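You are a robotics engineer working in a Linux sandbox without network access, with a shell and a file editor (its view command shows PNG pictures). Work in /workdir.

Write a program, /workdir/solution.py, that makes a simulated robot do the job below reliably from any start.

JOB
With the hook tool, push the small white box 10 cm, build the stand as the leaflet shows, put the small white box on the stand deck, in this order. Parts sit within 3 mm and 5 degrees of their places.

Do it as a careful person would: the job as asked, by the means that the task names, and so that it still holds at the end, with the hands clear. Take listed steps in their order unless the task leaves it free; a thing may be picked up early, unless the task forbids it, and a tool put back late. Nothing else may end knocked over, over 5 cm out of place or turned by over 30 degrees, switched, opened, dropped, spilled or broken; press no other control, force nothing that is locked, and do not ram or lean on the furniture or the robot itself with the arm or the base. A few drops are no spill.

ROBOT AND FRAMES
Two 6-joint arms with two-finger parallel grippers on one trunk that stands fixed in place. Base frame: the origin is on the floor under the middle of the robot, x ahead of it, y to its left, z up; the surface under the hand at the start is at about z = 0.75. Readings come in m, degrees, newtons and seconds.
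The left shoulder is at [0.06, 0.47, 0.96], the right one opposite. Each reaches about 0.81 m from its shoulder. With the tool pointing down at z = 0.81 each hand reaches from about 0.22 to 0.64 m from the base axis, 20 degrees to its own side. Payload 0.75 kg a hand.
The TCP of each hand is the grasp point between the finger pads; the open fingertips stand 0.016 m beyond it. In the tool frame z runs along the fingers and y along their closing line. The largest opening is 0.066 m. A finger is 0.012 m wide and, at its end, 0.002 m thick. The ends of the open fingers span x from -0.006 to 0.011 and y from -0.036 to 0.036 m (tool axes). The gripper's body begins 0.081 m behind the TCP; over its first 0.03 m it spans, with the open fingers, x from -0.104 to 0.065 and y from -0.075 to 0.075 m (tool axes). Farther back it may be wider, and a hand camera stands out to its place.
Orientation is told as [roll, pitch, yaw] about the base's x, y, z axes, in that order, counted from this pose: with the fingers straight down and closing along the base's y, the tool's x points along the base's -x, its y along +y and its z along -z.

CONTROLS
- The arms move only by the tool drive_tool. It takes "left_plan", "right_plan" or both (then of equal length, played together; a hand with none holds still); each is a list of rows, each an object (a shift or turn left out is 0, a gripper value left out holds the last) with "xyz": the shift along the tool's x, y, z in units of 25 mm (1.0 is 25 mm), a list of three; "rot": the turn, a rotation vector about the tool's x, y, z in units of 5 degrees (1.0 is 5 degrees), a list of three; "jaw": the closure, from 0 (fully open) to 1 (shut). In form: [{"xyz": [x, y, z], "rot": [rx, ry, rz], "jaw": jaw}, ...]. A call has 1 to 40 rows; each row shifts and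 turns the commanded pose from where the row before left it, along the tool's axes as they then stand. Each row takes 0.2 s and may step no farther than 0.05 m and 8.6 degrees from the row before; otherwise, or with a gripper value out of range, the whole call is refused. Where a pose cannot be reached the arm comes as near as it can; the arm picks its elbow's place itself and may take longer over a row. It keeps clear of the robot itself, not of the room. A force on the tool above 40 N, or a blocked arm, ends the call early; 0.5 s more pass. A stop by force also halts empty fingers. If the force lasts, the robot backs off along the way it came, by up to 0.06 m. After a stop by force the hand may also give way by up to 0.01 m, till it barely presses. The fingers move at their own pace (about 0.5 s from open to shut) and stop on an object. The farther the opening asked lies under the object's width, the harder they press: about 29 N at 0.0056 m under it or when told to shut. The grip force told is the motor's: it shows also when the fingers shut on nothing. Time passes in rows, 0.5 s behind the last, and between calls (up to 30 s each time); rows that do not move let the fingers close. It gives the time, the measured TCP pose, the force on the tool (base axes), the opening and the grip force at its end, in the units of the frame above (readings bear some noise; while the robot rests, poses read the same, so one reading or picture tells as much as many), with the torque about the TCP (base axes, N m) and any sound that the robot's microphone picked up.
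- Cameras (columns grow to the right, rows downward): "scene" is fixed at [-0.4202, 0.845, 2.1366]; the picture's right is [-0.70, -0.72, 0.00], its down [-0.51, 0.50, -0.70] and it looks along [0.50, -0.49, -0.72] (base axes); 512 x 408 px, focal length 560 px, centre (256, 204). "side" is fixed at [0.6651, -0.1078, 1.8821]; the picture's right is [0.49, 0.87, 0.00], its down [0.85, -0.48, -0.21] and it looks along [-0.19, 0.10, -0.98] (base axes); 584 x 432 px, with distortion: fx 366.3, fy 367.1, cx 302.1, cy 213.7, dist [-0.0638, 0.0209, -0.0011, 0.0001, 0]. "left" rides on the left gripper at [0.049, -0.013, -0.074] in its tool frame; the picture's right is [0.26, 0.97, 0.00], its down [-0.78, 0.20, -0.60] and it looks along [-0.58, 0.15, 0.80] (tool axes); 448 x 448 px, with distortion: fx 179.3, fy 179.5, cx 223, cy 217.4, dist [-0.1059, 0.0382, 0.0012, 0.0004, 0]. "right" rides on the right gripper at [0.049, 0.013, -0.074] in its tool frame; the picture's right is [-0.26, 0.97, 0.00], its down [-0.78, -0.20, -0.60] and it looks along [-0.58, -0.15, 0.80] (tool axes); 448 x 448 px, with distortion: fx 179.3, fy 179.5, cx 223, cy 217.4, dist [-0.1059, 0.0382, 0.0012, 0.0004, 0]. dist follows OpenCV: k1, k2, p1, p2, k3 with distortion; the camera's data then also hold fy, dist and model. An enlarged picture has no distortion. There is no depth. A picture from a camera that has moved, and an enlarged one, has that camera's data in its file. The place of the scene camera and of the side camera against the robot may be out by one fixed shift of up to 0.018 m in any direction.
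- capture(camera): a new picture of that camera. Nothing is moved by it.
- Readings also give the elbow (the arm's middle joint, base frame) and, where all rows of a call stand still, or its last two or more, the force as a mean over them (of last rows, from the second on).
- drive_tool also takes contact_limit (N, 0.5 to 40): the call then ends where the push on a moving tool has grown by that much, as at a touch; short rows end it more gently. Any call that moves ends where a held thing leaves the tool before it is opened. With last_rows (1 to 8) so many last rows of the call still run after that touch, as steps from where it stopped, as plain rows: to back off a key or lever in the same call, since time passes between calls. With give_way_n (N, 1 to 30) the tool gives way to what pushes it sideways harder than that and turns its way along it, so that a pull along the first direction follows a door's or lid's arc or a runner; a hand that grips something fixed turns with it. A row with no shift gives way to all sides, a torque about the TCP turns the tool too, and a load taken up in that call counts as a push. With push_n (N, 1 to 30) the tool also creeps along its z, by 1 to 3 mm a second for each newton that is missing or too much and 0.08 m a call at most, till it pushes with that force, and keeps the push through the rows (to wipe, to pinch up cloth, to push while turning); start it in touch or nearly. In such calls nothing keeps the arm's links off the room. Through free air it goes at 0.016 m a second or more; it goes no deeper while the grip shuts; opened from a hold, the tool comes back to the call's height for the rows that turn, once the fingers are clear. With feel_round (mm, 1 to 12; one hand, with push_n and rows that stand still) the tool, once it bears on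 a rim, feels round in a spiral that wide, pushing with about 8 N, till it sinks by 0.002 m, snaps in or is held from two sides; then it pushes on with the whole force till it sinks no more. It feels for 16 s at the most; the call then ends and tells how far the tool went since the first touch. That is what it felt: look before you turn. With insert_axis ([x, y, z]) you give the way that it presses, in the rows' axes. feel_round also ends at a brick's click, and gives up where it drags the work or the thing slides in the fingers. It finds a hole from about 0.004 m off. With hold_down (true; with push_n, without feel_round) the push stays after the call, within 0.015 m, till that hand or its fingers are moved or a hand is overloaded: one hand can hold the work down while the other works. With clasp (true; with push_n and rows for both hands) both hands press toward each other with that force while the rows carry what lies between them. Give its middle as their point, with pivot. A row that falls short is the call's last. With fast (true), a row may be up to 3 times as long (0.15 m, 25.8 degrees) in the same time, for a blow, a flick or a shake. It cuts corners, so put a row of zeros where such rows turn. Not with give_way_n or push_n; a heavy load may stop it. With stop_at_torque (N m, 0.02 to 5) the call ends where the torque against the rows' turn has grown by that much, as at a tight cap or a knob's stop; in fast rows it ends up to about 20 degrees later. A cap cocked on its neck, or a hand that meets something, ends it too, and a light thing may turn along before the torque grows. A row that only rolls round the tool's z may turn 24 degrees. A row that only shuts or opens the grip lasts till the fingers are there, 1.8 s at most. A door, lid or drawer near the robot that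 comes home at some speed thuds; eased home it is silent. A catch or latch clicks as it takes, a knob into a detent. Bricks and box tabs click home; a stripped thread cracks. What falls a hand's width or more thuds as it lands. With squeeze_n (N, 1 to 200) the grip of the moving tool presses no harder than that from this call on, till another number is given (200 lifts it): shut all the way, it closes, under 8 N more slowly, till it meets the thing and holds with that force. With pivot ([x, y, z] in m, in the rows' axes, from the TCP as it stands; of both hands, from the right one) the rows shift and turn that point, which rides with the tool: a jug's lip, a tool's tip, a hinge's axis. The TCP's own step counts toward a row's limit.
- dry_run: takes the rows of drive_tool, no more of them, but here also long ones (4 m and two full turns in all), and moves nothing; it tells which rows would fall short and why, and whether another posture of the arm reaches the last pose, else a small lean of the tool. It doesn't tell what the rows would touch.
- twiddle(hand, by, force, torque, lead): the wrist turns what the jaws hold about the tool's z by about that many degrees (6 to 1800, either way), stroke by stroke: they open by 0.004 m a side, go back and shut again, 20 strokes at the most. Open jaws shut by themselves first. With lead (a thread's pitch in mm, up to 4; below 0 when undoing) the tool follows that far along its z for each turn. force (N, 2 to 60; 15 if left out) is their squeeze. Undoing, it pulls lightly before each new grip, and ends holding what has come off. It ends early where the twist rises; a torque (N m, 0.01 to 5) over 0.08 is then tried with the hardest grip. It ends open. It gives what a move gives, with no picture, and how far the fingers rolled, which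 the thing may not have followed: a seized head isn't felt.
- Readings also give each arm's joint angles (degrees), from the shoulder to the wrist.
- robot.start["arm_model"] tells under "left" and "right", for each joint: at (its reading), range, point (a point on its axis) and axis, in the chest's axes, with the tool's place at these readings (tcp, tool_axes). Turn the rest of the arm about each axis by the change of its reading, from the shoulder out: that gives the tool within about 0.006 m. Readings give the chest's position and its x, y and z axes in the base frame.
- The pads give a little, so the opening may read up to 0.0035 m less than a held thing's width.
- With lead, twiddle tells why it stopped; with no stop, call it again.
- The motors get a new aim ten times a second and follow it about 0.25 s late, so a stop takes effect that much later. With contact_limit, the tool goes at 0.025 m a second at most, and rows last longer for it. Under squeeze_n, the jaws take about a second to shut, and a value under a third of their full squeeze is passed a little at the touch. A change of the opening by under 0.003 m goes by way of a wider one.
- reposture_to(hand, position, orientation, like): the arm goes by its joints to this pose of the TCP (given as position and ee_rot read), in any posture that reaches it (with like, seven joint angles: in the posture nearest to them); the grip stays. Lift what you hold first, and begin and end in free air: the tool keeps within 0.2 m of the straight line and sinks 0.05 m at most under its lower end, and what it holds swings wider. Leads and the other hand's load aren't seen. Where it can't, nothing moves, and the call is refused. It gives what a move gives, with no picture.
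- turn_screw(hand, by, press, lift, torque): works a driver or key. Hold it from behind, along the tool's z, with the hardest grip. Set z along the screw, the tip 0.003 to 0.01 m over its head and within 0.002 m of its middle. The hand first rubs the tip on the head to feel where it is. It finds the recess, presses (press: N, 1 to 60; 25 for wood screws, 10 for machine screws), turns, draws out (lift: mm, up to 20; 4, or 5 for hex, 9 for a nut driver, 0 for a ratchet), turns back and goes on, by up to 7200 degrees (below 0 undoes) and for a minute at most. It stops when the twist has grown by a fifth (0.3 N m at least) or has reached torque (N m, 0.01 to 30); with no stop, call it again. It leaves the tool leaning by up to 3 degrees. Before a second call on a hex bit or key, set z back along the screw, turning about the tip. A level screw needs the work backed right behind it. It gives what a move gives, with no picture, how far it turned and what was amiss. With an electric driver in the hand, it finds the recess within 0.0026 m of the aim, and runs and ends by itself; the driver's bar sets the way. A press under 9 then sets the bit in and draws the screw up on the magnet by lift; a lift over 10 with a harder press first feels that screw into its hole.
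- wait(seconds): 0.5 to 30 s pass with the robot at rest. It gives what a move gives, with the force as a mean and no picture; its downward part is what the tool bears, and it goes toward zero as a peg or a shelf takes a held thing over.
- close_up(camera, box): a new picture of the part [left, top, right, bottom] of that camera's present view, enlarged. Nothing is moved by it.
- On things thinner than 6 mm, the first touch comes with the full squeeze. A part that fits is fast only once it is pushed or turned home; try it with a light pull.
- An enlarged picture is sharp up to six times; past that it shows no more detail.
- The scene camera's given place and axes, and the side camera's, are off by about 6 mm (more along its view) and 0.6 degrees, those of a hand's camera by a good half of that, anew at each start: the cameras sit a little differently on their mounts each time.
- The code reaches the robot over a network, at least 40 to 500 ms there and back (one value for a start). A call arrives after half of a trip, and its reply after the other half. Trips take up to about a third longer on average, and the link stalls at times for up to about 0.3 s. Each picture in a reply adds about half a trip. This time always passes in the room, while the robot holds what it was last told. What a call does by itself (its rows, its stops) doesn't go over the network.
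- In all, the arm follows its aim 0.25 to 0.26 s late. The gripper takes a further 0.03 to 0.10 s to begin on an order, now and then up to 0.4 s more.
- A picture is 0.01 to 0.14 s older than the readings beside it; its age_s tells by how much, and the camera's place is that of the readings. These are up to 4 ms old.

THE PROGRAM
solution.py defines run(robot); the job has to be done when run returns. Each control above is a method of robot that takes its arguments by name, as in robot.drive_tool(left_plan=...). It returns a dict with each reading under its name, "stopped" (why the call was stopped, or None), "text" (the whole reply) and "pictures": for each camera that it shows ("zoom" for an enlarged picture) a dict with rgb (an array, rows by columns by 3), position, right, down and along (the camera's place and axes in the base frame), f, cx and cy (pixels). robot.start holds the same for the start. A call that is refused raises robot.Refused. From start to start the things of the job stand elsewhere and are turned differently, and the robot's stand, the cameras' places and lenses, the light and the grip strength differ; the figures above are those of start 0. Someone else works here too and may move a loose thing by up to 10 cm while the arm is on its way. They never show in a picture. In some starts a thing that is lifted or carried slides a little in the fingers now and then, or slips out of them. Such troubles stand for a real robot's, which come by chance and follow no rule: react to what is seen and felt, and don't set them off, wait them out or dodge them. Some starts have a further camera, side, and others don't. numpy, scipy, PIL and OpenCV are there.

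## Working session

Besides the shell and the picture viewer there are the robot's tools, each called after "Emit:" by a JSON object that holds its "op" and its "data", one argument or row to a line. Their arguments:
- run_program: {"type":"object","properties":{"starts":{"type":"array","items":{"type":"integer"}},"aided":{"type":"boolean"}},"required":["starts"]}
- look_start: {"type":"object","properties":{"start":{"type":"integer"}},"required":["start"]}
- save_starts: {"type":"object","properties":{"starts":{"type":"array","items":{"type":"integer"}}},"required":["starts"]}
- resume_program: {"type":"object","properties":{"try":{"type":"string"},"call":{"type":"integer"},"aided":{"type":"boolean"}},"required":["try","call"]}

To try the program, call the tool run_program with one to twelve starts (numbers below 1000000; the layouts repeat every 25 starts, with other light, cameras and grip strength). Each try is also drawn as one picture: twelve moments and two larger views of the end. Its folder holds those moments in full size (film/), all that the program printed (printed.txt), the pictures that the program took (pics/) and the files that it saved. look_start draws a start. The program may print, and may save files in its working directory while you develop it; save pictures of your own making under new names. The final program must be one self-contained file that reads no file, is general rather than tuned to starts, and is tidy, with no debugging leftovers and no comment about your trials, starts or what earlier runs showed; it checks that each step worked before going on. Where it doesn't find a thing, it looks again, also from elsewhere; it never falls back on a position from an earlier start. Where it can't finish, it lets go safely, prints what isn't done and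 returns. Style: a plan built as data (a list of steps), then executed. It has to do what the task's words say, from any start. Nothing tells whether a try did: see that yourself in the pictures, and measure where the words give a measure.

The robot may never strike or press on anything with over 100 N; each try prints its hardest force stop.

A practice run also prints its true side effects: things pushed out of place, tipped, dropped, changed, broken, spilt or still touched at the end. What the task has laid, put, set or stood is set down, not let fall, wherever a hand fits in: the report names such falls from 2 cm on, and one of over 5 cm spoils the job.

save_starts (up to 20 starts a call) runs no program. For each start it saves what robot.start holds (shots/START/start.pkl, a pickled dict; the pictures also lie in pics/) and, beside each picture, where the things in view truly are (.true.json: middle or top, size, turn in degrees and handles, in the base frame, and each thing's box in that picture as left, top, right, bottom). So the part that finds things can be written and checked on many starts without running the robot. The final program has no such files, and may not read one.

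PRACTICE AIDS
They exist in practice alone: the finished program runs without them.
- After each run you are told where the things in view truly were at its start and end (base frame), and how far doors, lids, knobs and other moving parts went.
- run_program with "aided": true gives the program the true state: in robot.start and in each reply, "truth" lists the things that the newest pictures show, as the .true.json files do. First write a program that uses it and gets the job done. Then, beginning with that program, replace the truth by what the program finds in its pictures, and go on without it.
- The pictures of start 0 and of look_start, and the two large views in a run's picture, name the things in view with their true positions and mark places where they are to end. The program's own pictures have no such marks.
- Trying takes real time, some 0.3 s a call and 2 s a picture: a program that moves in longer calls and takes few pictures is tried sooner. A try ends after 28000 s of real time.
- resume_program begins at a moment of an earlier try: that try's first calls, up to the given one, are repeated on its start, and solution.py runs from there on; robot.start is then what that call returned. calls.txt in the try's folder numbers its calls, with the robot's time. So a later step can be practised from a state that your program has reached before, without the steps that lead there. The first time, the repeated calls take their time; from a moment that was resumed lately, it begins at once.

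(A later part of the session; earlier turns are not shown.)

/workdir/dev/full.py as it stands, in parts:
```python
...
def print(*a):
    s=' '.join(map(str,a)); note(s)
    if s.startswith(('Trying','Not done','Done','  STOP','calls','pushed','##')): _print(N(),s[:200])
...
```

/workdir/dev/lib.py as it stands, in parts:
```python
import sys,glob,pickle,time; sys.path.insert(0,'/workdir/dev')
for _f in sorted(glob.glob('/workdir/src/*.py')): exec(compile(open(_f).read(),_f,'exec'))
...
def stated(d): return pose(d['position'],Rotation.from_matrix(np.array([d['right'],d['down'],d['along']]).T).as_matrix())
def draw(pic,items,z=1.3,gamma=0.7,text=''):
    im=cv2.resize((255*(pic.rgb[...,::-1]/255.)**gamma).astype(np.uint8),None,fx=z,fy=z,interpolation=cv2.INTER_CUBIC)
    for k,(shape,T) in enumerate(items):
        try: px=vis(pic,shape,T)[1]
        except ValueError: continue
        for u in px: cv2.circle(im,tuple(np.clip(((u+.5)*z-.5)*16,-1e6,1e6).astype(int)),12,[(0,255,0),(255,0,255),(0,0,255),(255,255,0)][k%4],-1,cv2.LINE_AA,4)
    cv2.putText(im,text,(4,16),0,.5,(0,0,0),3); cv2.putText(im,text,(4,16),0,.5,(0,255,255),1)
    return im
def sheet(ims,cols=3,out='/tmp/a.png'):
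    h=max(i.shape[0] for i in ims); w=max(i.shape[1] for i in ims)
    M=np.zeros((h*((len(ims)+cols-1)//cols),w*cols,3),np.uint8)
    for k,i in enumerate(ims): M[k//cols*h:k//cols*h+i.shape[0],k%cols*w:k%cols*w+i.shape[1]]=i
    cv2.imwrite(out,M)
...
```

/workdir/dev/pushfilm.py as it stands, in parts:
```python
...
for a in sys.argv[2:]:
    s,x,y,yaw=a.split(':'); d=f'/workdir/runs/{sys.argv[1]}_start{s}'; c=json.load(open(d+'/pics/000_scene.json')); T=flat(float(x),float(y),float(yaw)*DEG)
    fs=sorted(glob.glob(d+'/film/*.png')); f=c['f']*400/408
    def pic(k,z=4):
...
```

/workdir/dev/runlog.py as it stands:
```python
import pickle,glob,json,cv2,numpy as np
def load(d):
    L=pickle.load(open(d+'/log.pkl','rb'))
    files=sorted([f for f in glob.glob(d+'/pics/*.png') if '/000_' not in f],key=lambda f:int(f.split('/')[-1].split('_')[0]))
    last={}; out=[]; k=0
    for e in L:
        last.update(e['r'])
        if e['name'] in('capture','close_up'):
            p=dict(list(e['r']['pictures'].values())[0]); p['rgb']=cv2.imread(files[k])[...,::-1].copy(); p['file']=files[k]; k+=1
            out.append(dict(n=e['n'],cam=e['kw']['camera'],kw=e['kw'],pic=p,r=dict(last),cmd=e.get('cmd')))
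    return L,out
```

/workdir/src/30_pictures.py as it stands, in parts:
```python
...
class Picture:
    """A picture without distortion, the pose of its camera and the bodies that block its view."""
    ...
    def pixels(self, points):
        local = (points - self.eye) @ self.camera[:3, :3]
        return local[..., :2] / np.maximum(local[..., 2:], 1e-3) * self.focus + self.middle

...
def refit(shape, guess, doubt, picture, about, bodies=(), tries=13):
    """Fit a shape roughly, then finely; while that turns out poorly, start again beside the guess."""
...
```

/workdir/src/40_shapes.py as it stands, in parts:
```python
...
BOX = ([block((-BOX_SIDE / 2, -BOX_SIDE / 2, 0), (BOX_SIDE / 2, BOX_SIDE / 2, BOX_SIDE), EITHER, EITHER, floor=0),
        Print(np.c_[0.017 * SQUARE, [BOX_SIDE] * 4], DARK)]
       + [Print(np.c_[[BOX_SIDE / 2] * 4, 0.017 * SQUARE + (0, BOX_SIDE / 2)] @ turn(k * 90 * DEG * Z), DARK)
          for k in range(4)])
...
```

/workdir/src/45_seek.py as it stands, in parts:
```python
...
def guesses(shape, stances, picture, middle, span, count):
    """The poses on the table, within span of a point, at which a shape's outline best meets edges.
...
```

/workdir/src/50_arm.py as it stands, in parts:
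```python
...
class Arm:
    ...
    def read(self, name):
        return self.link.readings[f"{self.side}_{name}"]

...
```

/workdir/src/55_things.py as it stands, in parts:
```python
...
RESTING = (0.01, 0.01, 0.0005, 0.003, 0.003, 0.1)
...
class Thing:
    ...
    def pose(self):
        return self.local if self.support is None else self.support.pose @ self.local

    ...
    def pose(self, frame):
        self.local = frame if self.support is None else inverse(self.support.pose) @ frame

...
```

View /tmp/a.png

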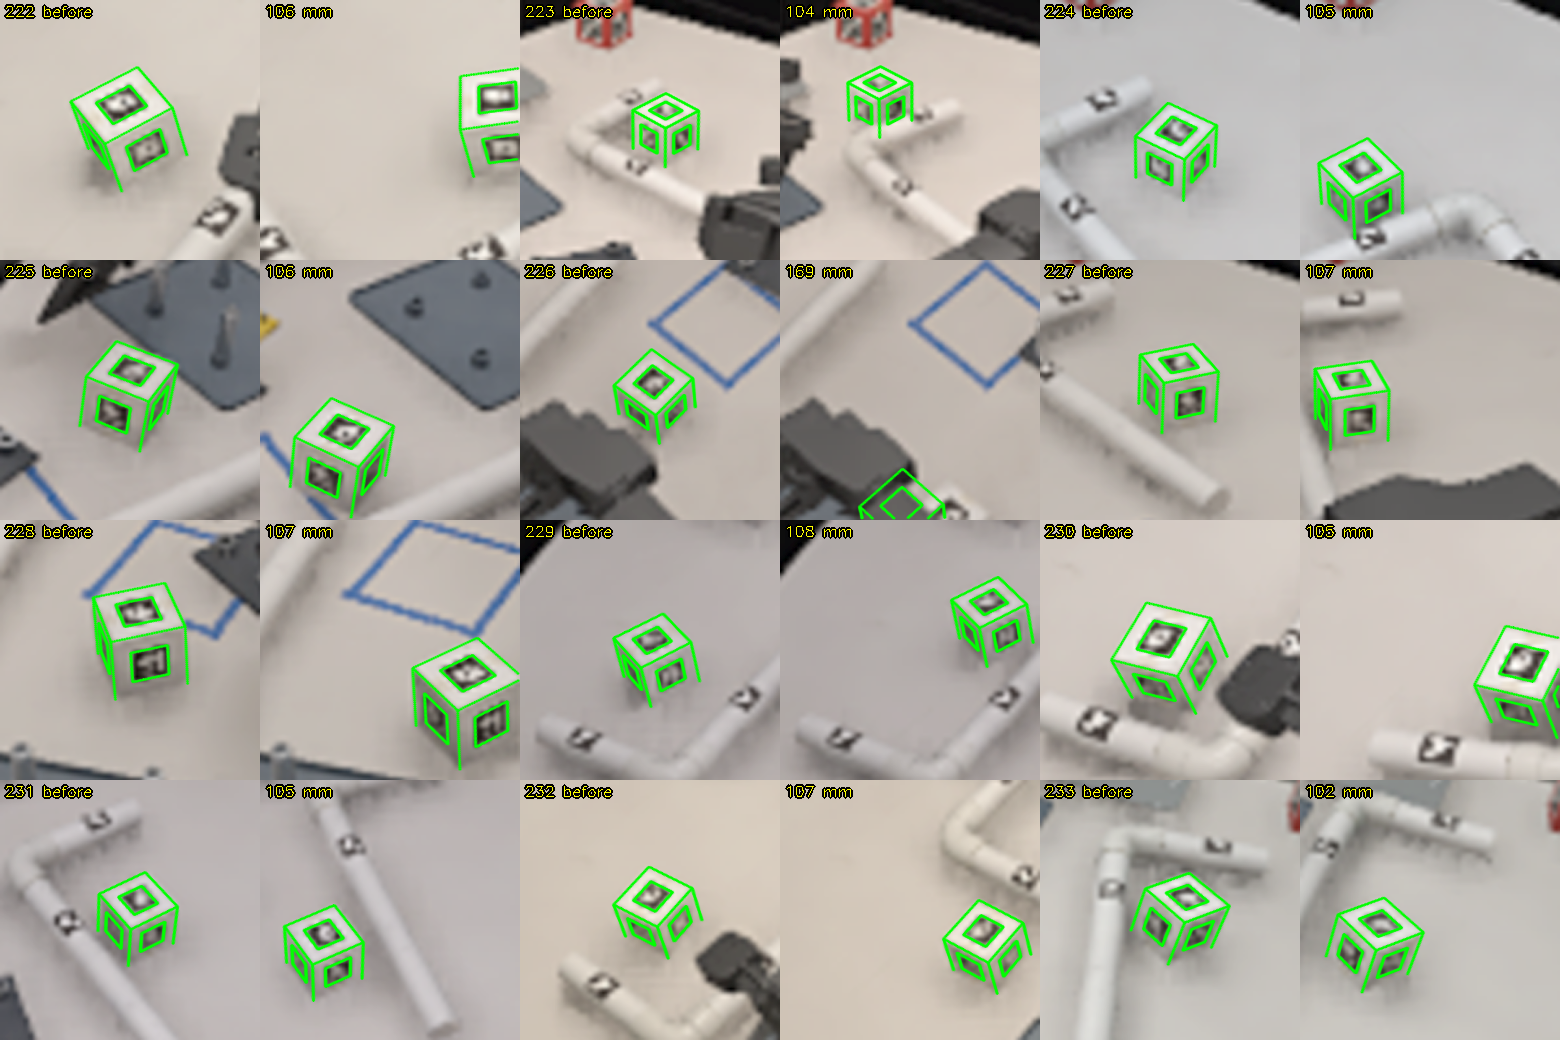

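View /workdir/runs/036_start226/film.png

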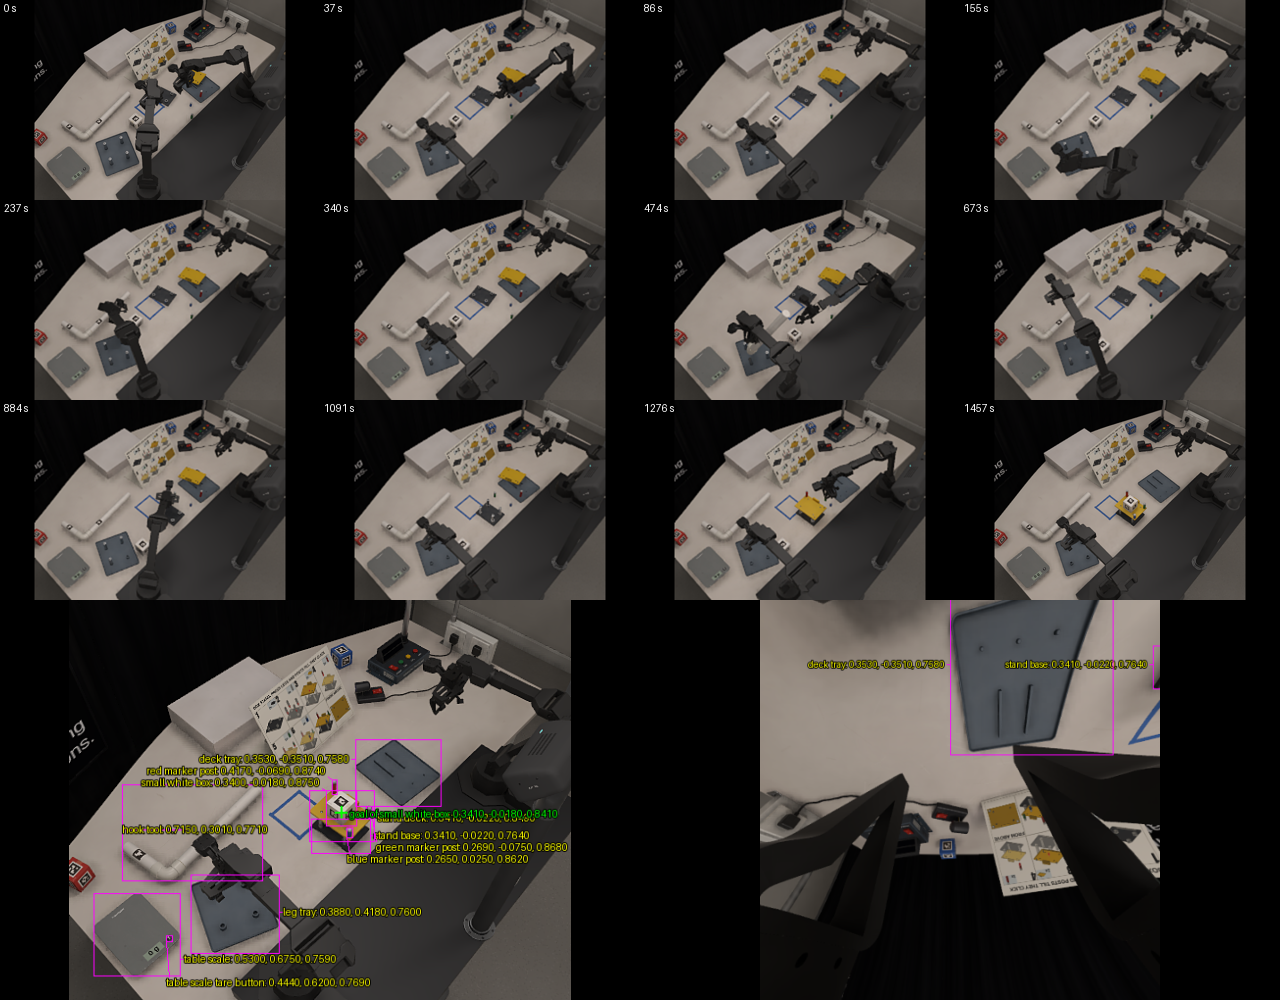

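View /workdir/runs/036_start228/film.png

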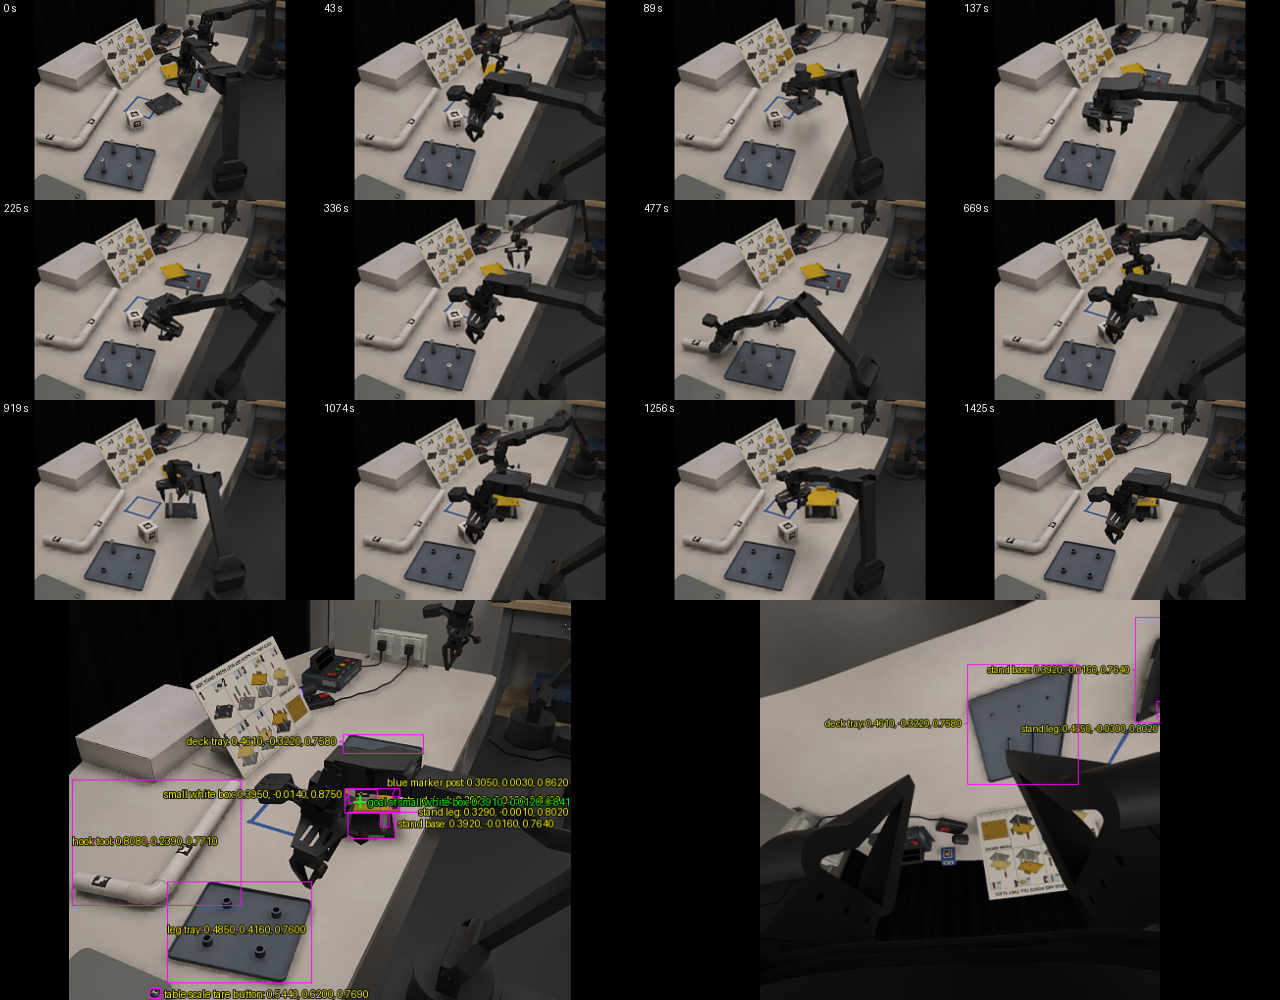

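```bash
cd /workdir; awk '$2>345 && $2<690' runs/036_start226/calls.txt | awk '{printf "%s:%s:%s  ",$1,$2,substr($4,1,5)}'; echo; cat runs/036_start226/pics/$(ls runs/036_start226/pics | grep zoom.json | sed -n 50p); grep -n "def stated" -A4 dev/lib.py; grep -n "def sheet" -A6 dev/lib.py; grep -n "def draw" -A3 dev/lib.py
```

```text
147:348.3:drive  148:349.2:repos  149:349.3:close  150:356.5:drive  151:361.9:drive  152:362.7:repos  153:362.8:close  154:364.3:drive  155:366.9:drive  156:367.7:repos  157:368.8:wait  158:370.6:drive  159:373.5:drive  160:373.6:close  161:381.4:drive  162:382.2:repos  163:382.3:close  164:382.6:close  165:389.8:drive  166:390.6:repos  167:390.7:close  168:399.0:drive  169:399.8:repos  170:402.0:drive  171:404.2:drive  172:405.1:repos  173:406.2:wait  174:412.6:drive  175:412.7:close  176:425.6:drive  177:426.4:repos  178:426.5:close  179:442.8:drive  180:443.6:repos  181:446.7:drive  182:447.5:repos  183:448.6:wait  184:450.2:drive  185:453.1:drive  186:453.2:close  187:461.3:drive  188:462.2:repos  189:462.3:close  190:468.3:drive  191:469.2:repos  192:469.3:close  193:474.3:drive  194:475.1:repos  195:477.3:drive  196:478.2:repos  197:478.3:close  198:484.5:drive  199:485.3:repos  200:485.4:close  201:495.4:drive  202:496.2:repos  203:499.6:drive  204:500.4:repos  205:501.9:drive  206:504.7:drive  207:505.7:drive  208:508.8:drive  209:509.6:repos  210:509.8:close  211:519.8:drive  212:520.6:repos  213:520.8:close  214:525.2:drive  215:526.0:repos  216:526.1:close  217:530.3:drive  218:531.1:repos  219:531.2:close  220:536.1:drive  221:541.8:drive  222:542.6:repos  223:542.7:close  224:544.0:drive  225:546.6:drive  226:547.4:repos  227:548.5:wait  228:550.3:drive  229:553.2:drive  230:553.3:close  231:558.6:drive  232:559.4:repos  233:559.6:close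  234:559.9:close  235:567.2:drive  236:568.0:repos  237:568.1:close  238:576.4:drive  239:577.2:repos  240:579.5:drive  241:581.7:drive  242:582.5:repos  243:583.6:wait  244:584.5:repos  245:585.6:wait  246:586.5:repos  247:587.6:wait  248:594.0:drive  249:594.1:close  250:602.3:drive  251:603.1:repos  252:603.2:close  253:614.5:drive  254:615.4:repos  255:618.6:drive  256:619.4:repos  257:620.5:wait  258:622.1:drive  259:624.8:drive  260:624.9:close  261:632.5:drive  262:633.3:repos  263:633.5:close  264:641.6:drive  265:642.4:repos  266:649.2:drive  267:650.0:repos  268:650.1:close  269:651.6:drive  270:652.4:repos  271:653.8:drive  272:656.6:drive  273:657.7:drive  274:660.8:drive  275:661.6:repos  276:661.7:close  277:672.6:drive  278:673.4:repos  279:673.5:close  280:678.9:drive  281:679.8:repos  282:684.5:drive  283:685.3:repos  284:685.4:close  285:687.2:drive  286:689.2:drive  
{"position": [0.371, 0.2648, 1.0817], "right": [-0.3835, 0.9196, 0.0846], "down": [0.9026, 0.3538, 0.2451], "along": [0.1954, 0.1703, -0.9659], "f": 737.8, "cx": 596.9, "cy": 292.7, "age_s": 0.036}5:def stated(d): return pose(d['position'],Rotation.from_matrix(np.array([d['right'],d['down'],d['along']]).T).as_matrix())
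6-def draw(pic,items,z=1.3,gamma=0.7,text=''):
7-    im=cv2.resize((255*(pic.rgb[...,::-1]/255.)**gamma).astype(np.uint8),None,fx=z,fy=z,interpolation=cv2.INTER_CUBIC)
8-    for k,(shape,T) in enumerate(items):
9-        try: px=vis(pic,shape,T)[1]
14:def sheet(ims,cols=3,out='/tmp/a.png'):
15-    h=max(i.shape[0] for i in ims); w=max(i.shape[1] for i in ims)
16-    M=np.zeros((h*((len(ims)+cols-1)//cols),w*cols,3),np.uint8)
17-    for k,i in enumerate(ims): M[k//cols*h:k//cols*h+i.shape[0],k%cols*w:k%cols*w+i.shape[1]]=i
18-    cv2.imwrite(out,M)
19-def dims(make,p0,items,doubt,rounds=(8,6,4,3,2.5,2.5),ps=0.004):
20-    """items: [pictures,pose,(extra arg)]"""
6:def draw(pic,items,z=1.3,gamma=0.7,text=''):
7-    im=cv2.resize((255*(pic.rgb[...,::-1]/255.)**gamma).astype(np.uint8),None,fx=z,fy=z,interpolation=cv2.INTER_CUBIC)
8-    for k,(shape,T) in enumerate(items):
9-        try: px=vis(pic,shape,T)[1]
```

```bash
cd /workdir; cat > /tmp/t226.py <<'E'
import sys,json; sys.path.insert(0,'/workdir/dev')
from lib import *
d='/workdir/runs/036_start226'; c=json.load(open(d+'/pics/000_scene.json')); fs=sorted(glob.glob(d+'/film/*.png')); f=c['f']*400/408
mid=np.array([.37,.2,.75]); ims=[]
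for k in (3,5,6,8):
    z=4; im=cv2.imread(fs[k])[...,::-1]; p=Picture(dict(rgb=im,f=f,cx=320,cy=200),stated(c)); u=p.pixels(mid+.034*Z).astype(int)-50
    im=im[u[1]:u[1]+100,u[0]:u[0]+100]
    p=Picture(dict(rgb=cv2.resize(im,None,fx=z,fy=z,interpolation=cv2.INTER_CUBIC),f=f*z,cx=(320-u[0])*z,cy=(200-u[1])*z),stated(c))
    b=max((refit(BOX,g,RESTING,p,g,tries=1) for g in guesses(BOX,[(pose(),4)],p,mid,.11,10)),key=lambda f:f.quality*f.shown)
    print(k,fs[k][-14:],b.pose[:2,3].round(4),round(b.quality,2)); ims.append(draw(p,[(BOX,b.pose)],.75,text=f'film {k}'))
for n in (160,163,164,167,175,186,189,192,197,200,210,213,216,219,234,237,249,252,260,263,268):
    im=cv2.resize(cv2.imread(f'{d}/pics/{n}_zoom.png'),(300,300),interpolation=cv2.INTER_AREA); cv2.putText(im,str(n),(5,22),0,.7,(0,255,255),2); ims.append(im)
sheet(ims,5)
E
python /tmp/t226.py
```

```text
3 lm/03_155s.png [0.45 0.19] 0.41
5 lm/05_340s.png [0.45 0.19] 0.41
6 lm/06_474s.png [0.28 0.19] 0.4
8 lm/08_884s.png [0.28 0.29] 0.25[ WARN:0@5.038] global loadsave.cpp:275 findDecoder imread_('/workdir/runs/036_start226/pics/160_zoom.png'): can't open/read file: check file path/integrity
Traceback (most recent call last):
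  File "/tmp/t226.py", line 12, in <module>
    im=cv2.resize(cv2.imread(f'{d}/pics/{n}_zoom.png'),(300,300),interpolation=cv2.INTER_AREA); cv2.putText(im,str(n),(5,22),0,.7,(0,255,255),2); ims.append(im)
cv2.error: OpenCV(4.12.0) /io/opencv/modules/imgproc/src/resize.cpp:4208: error: (-215:Assertion failed) !ssize.empty() in function 'resize'
```

View /tmp/a.png

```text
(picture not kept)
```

```bash
cd /workdir; python - <<'E'
s=open('/tmp/t226.py').read()
s=s.replace("for n in (160","calls=[int(l.split()[0]) for l in open(d+'/calls.txt') if 'close_up' in l]; files=sorted(glob.glob(d+'/pics/*_zoom.png')); print(len(calls),len(files)); name=dict(zip(calls,files))\nfor n in (160")
s=s.replace("f'{d}/pics/{n}_zoom.png'","name[n]").replace("b.pose[:2,3].round(4)","(b.pose[:2,3]*1000).round()")
open('/tmp/t226.py','w').write(s)
E
python /tmp/t226.py && cp /tmp/a.png /tmp/b226.png
```

```text
3 lm/03_155s.png [446.00 193.00] 0.41
5 lm/05_340s.png [446.00 193.00] 0.41
6 lm/06_474s.png [283.00 188.00] 0.4
8 lm/08_884s.png [285.00 291.00] 0.25
171 171
```

View /tmp/b226.png

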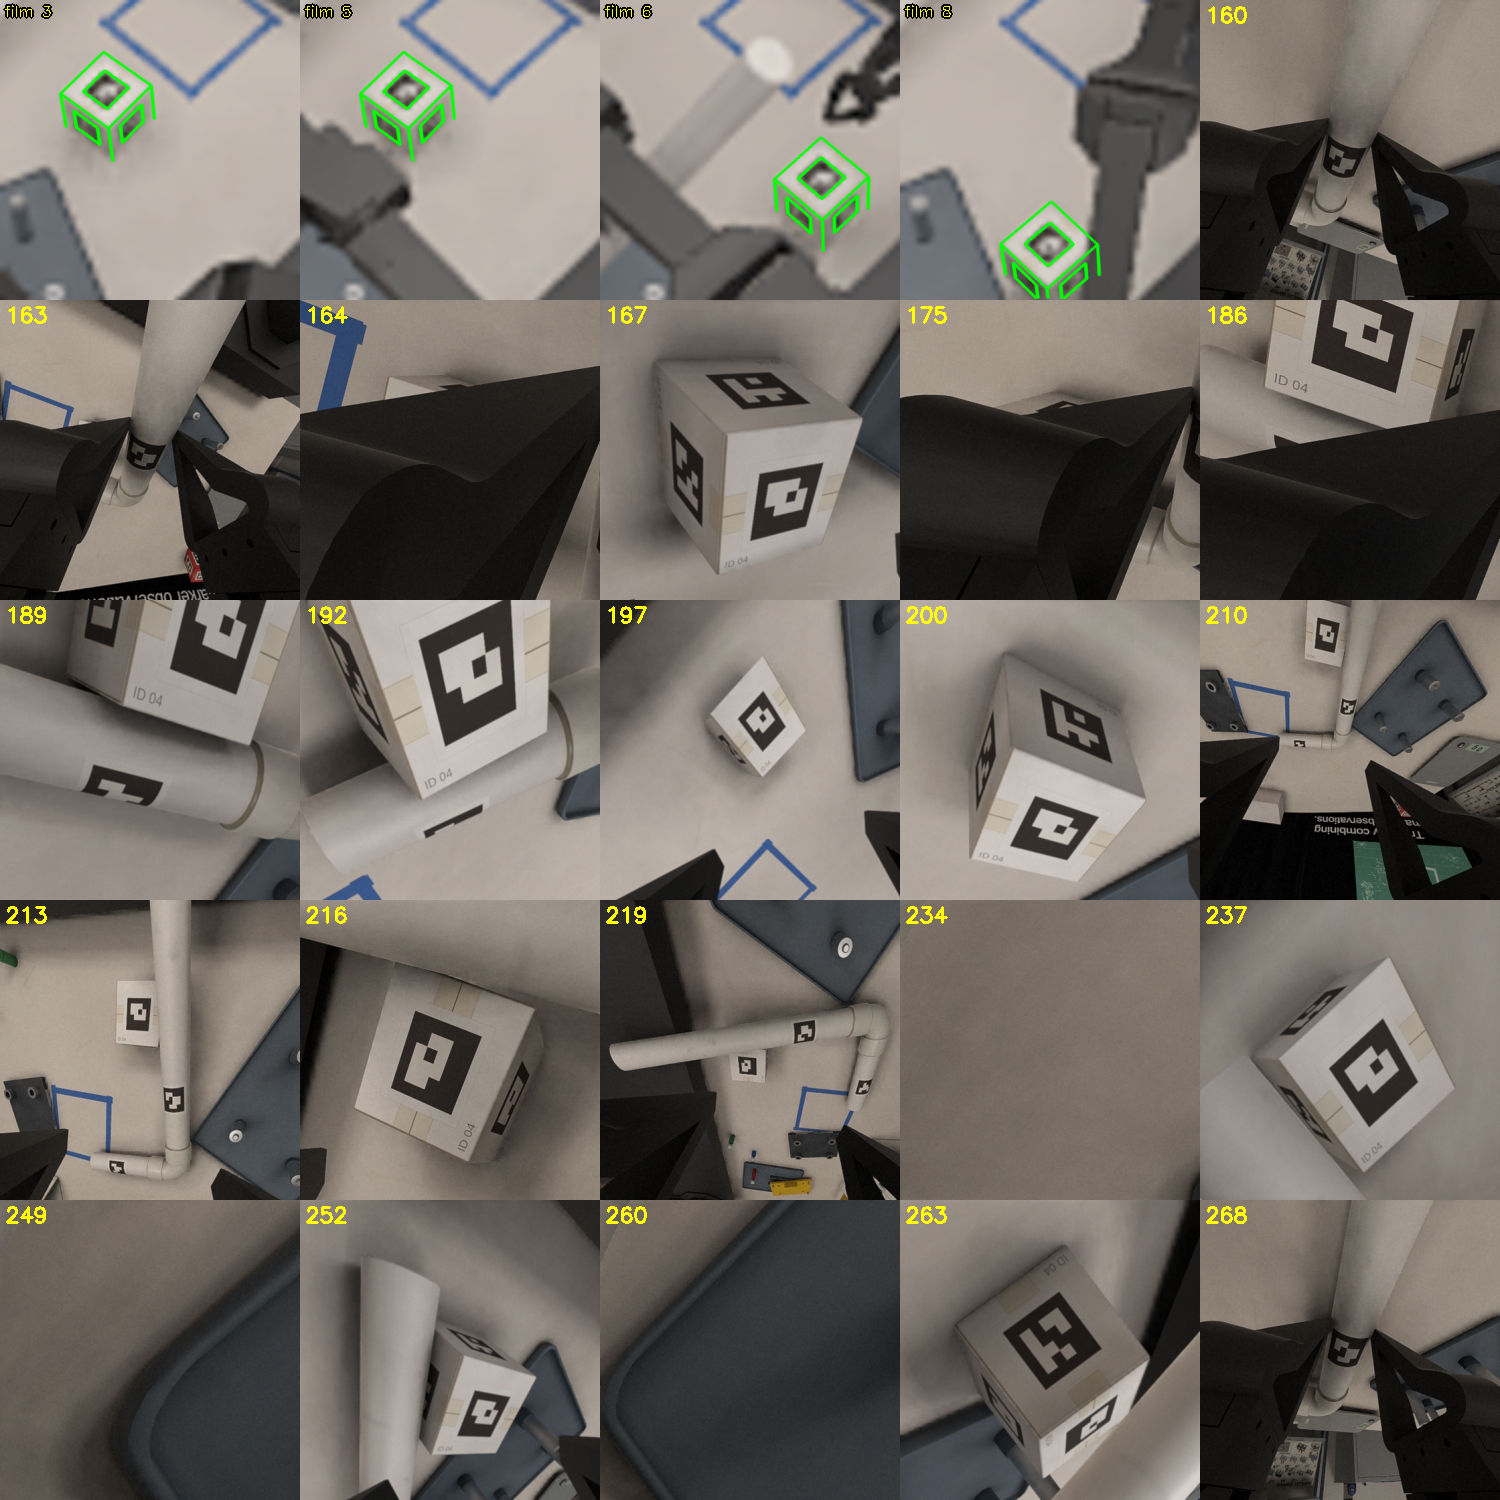

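```bash
cd /workdir; cmp solution.py runs/036_start233/solution.py && echo "solution.py is the file that was run"; grep -n -E "open\(|pickle|truth|imwrite|imread|print\(" solution.py
```

```text
solution.py is the file that was run
2054:            print(f"Trying to {words}: {trouble}.")
2065:            print("Not done:", "; ".join(words for words, *_ in PLAN[index:-1]))
2067:    print("Done.")
```

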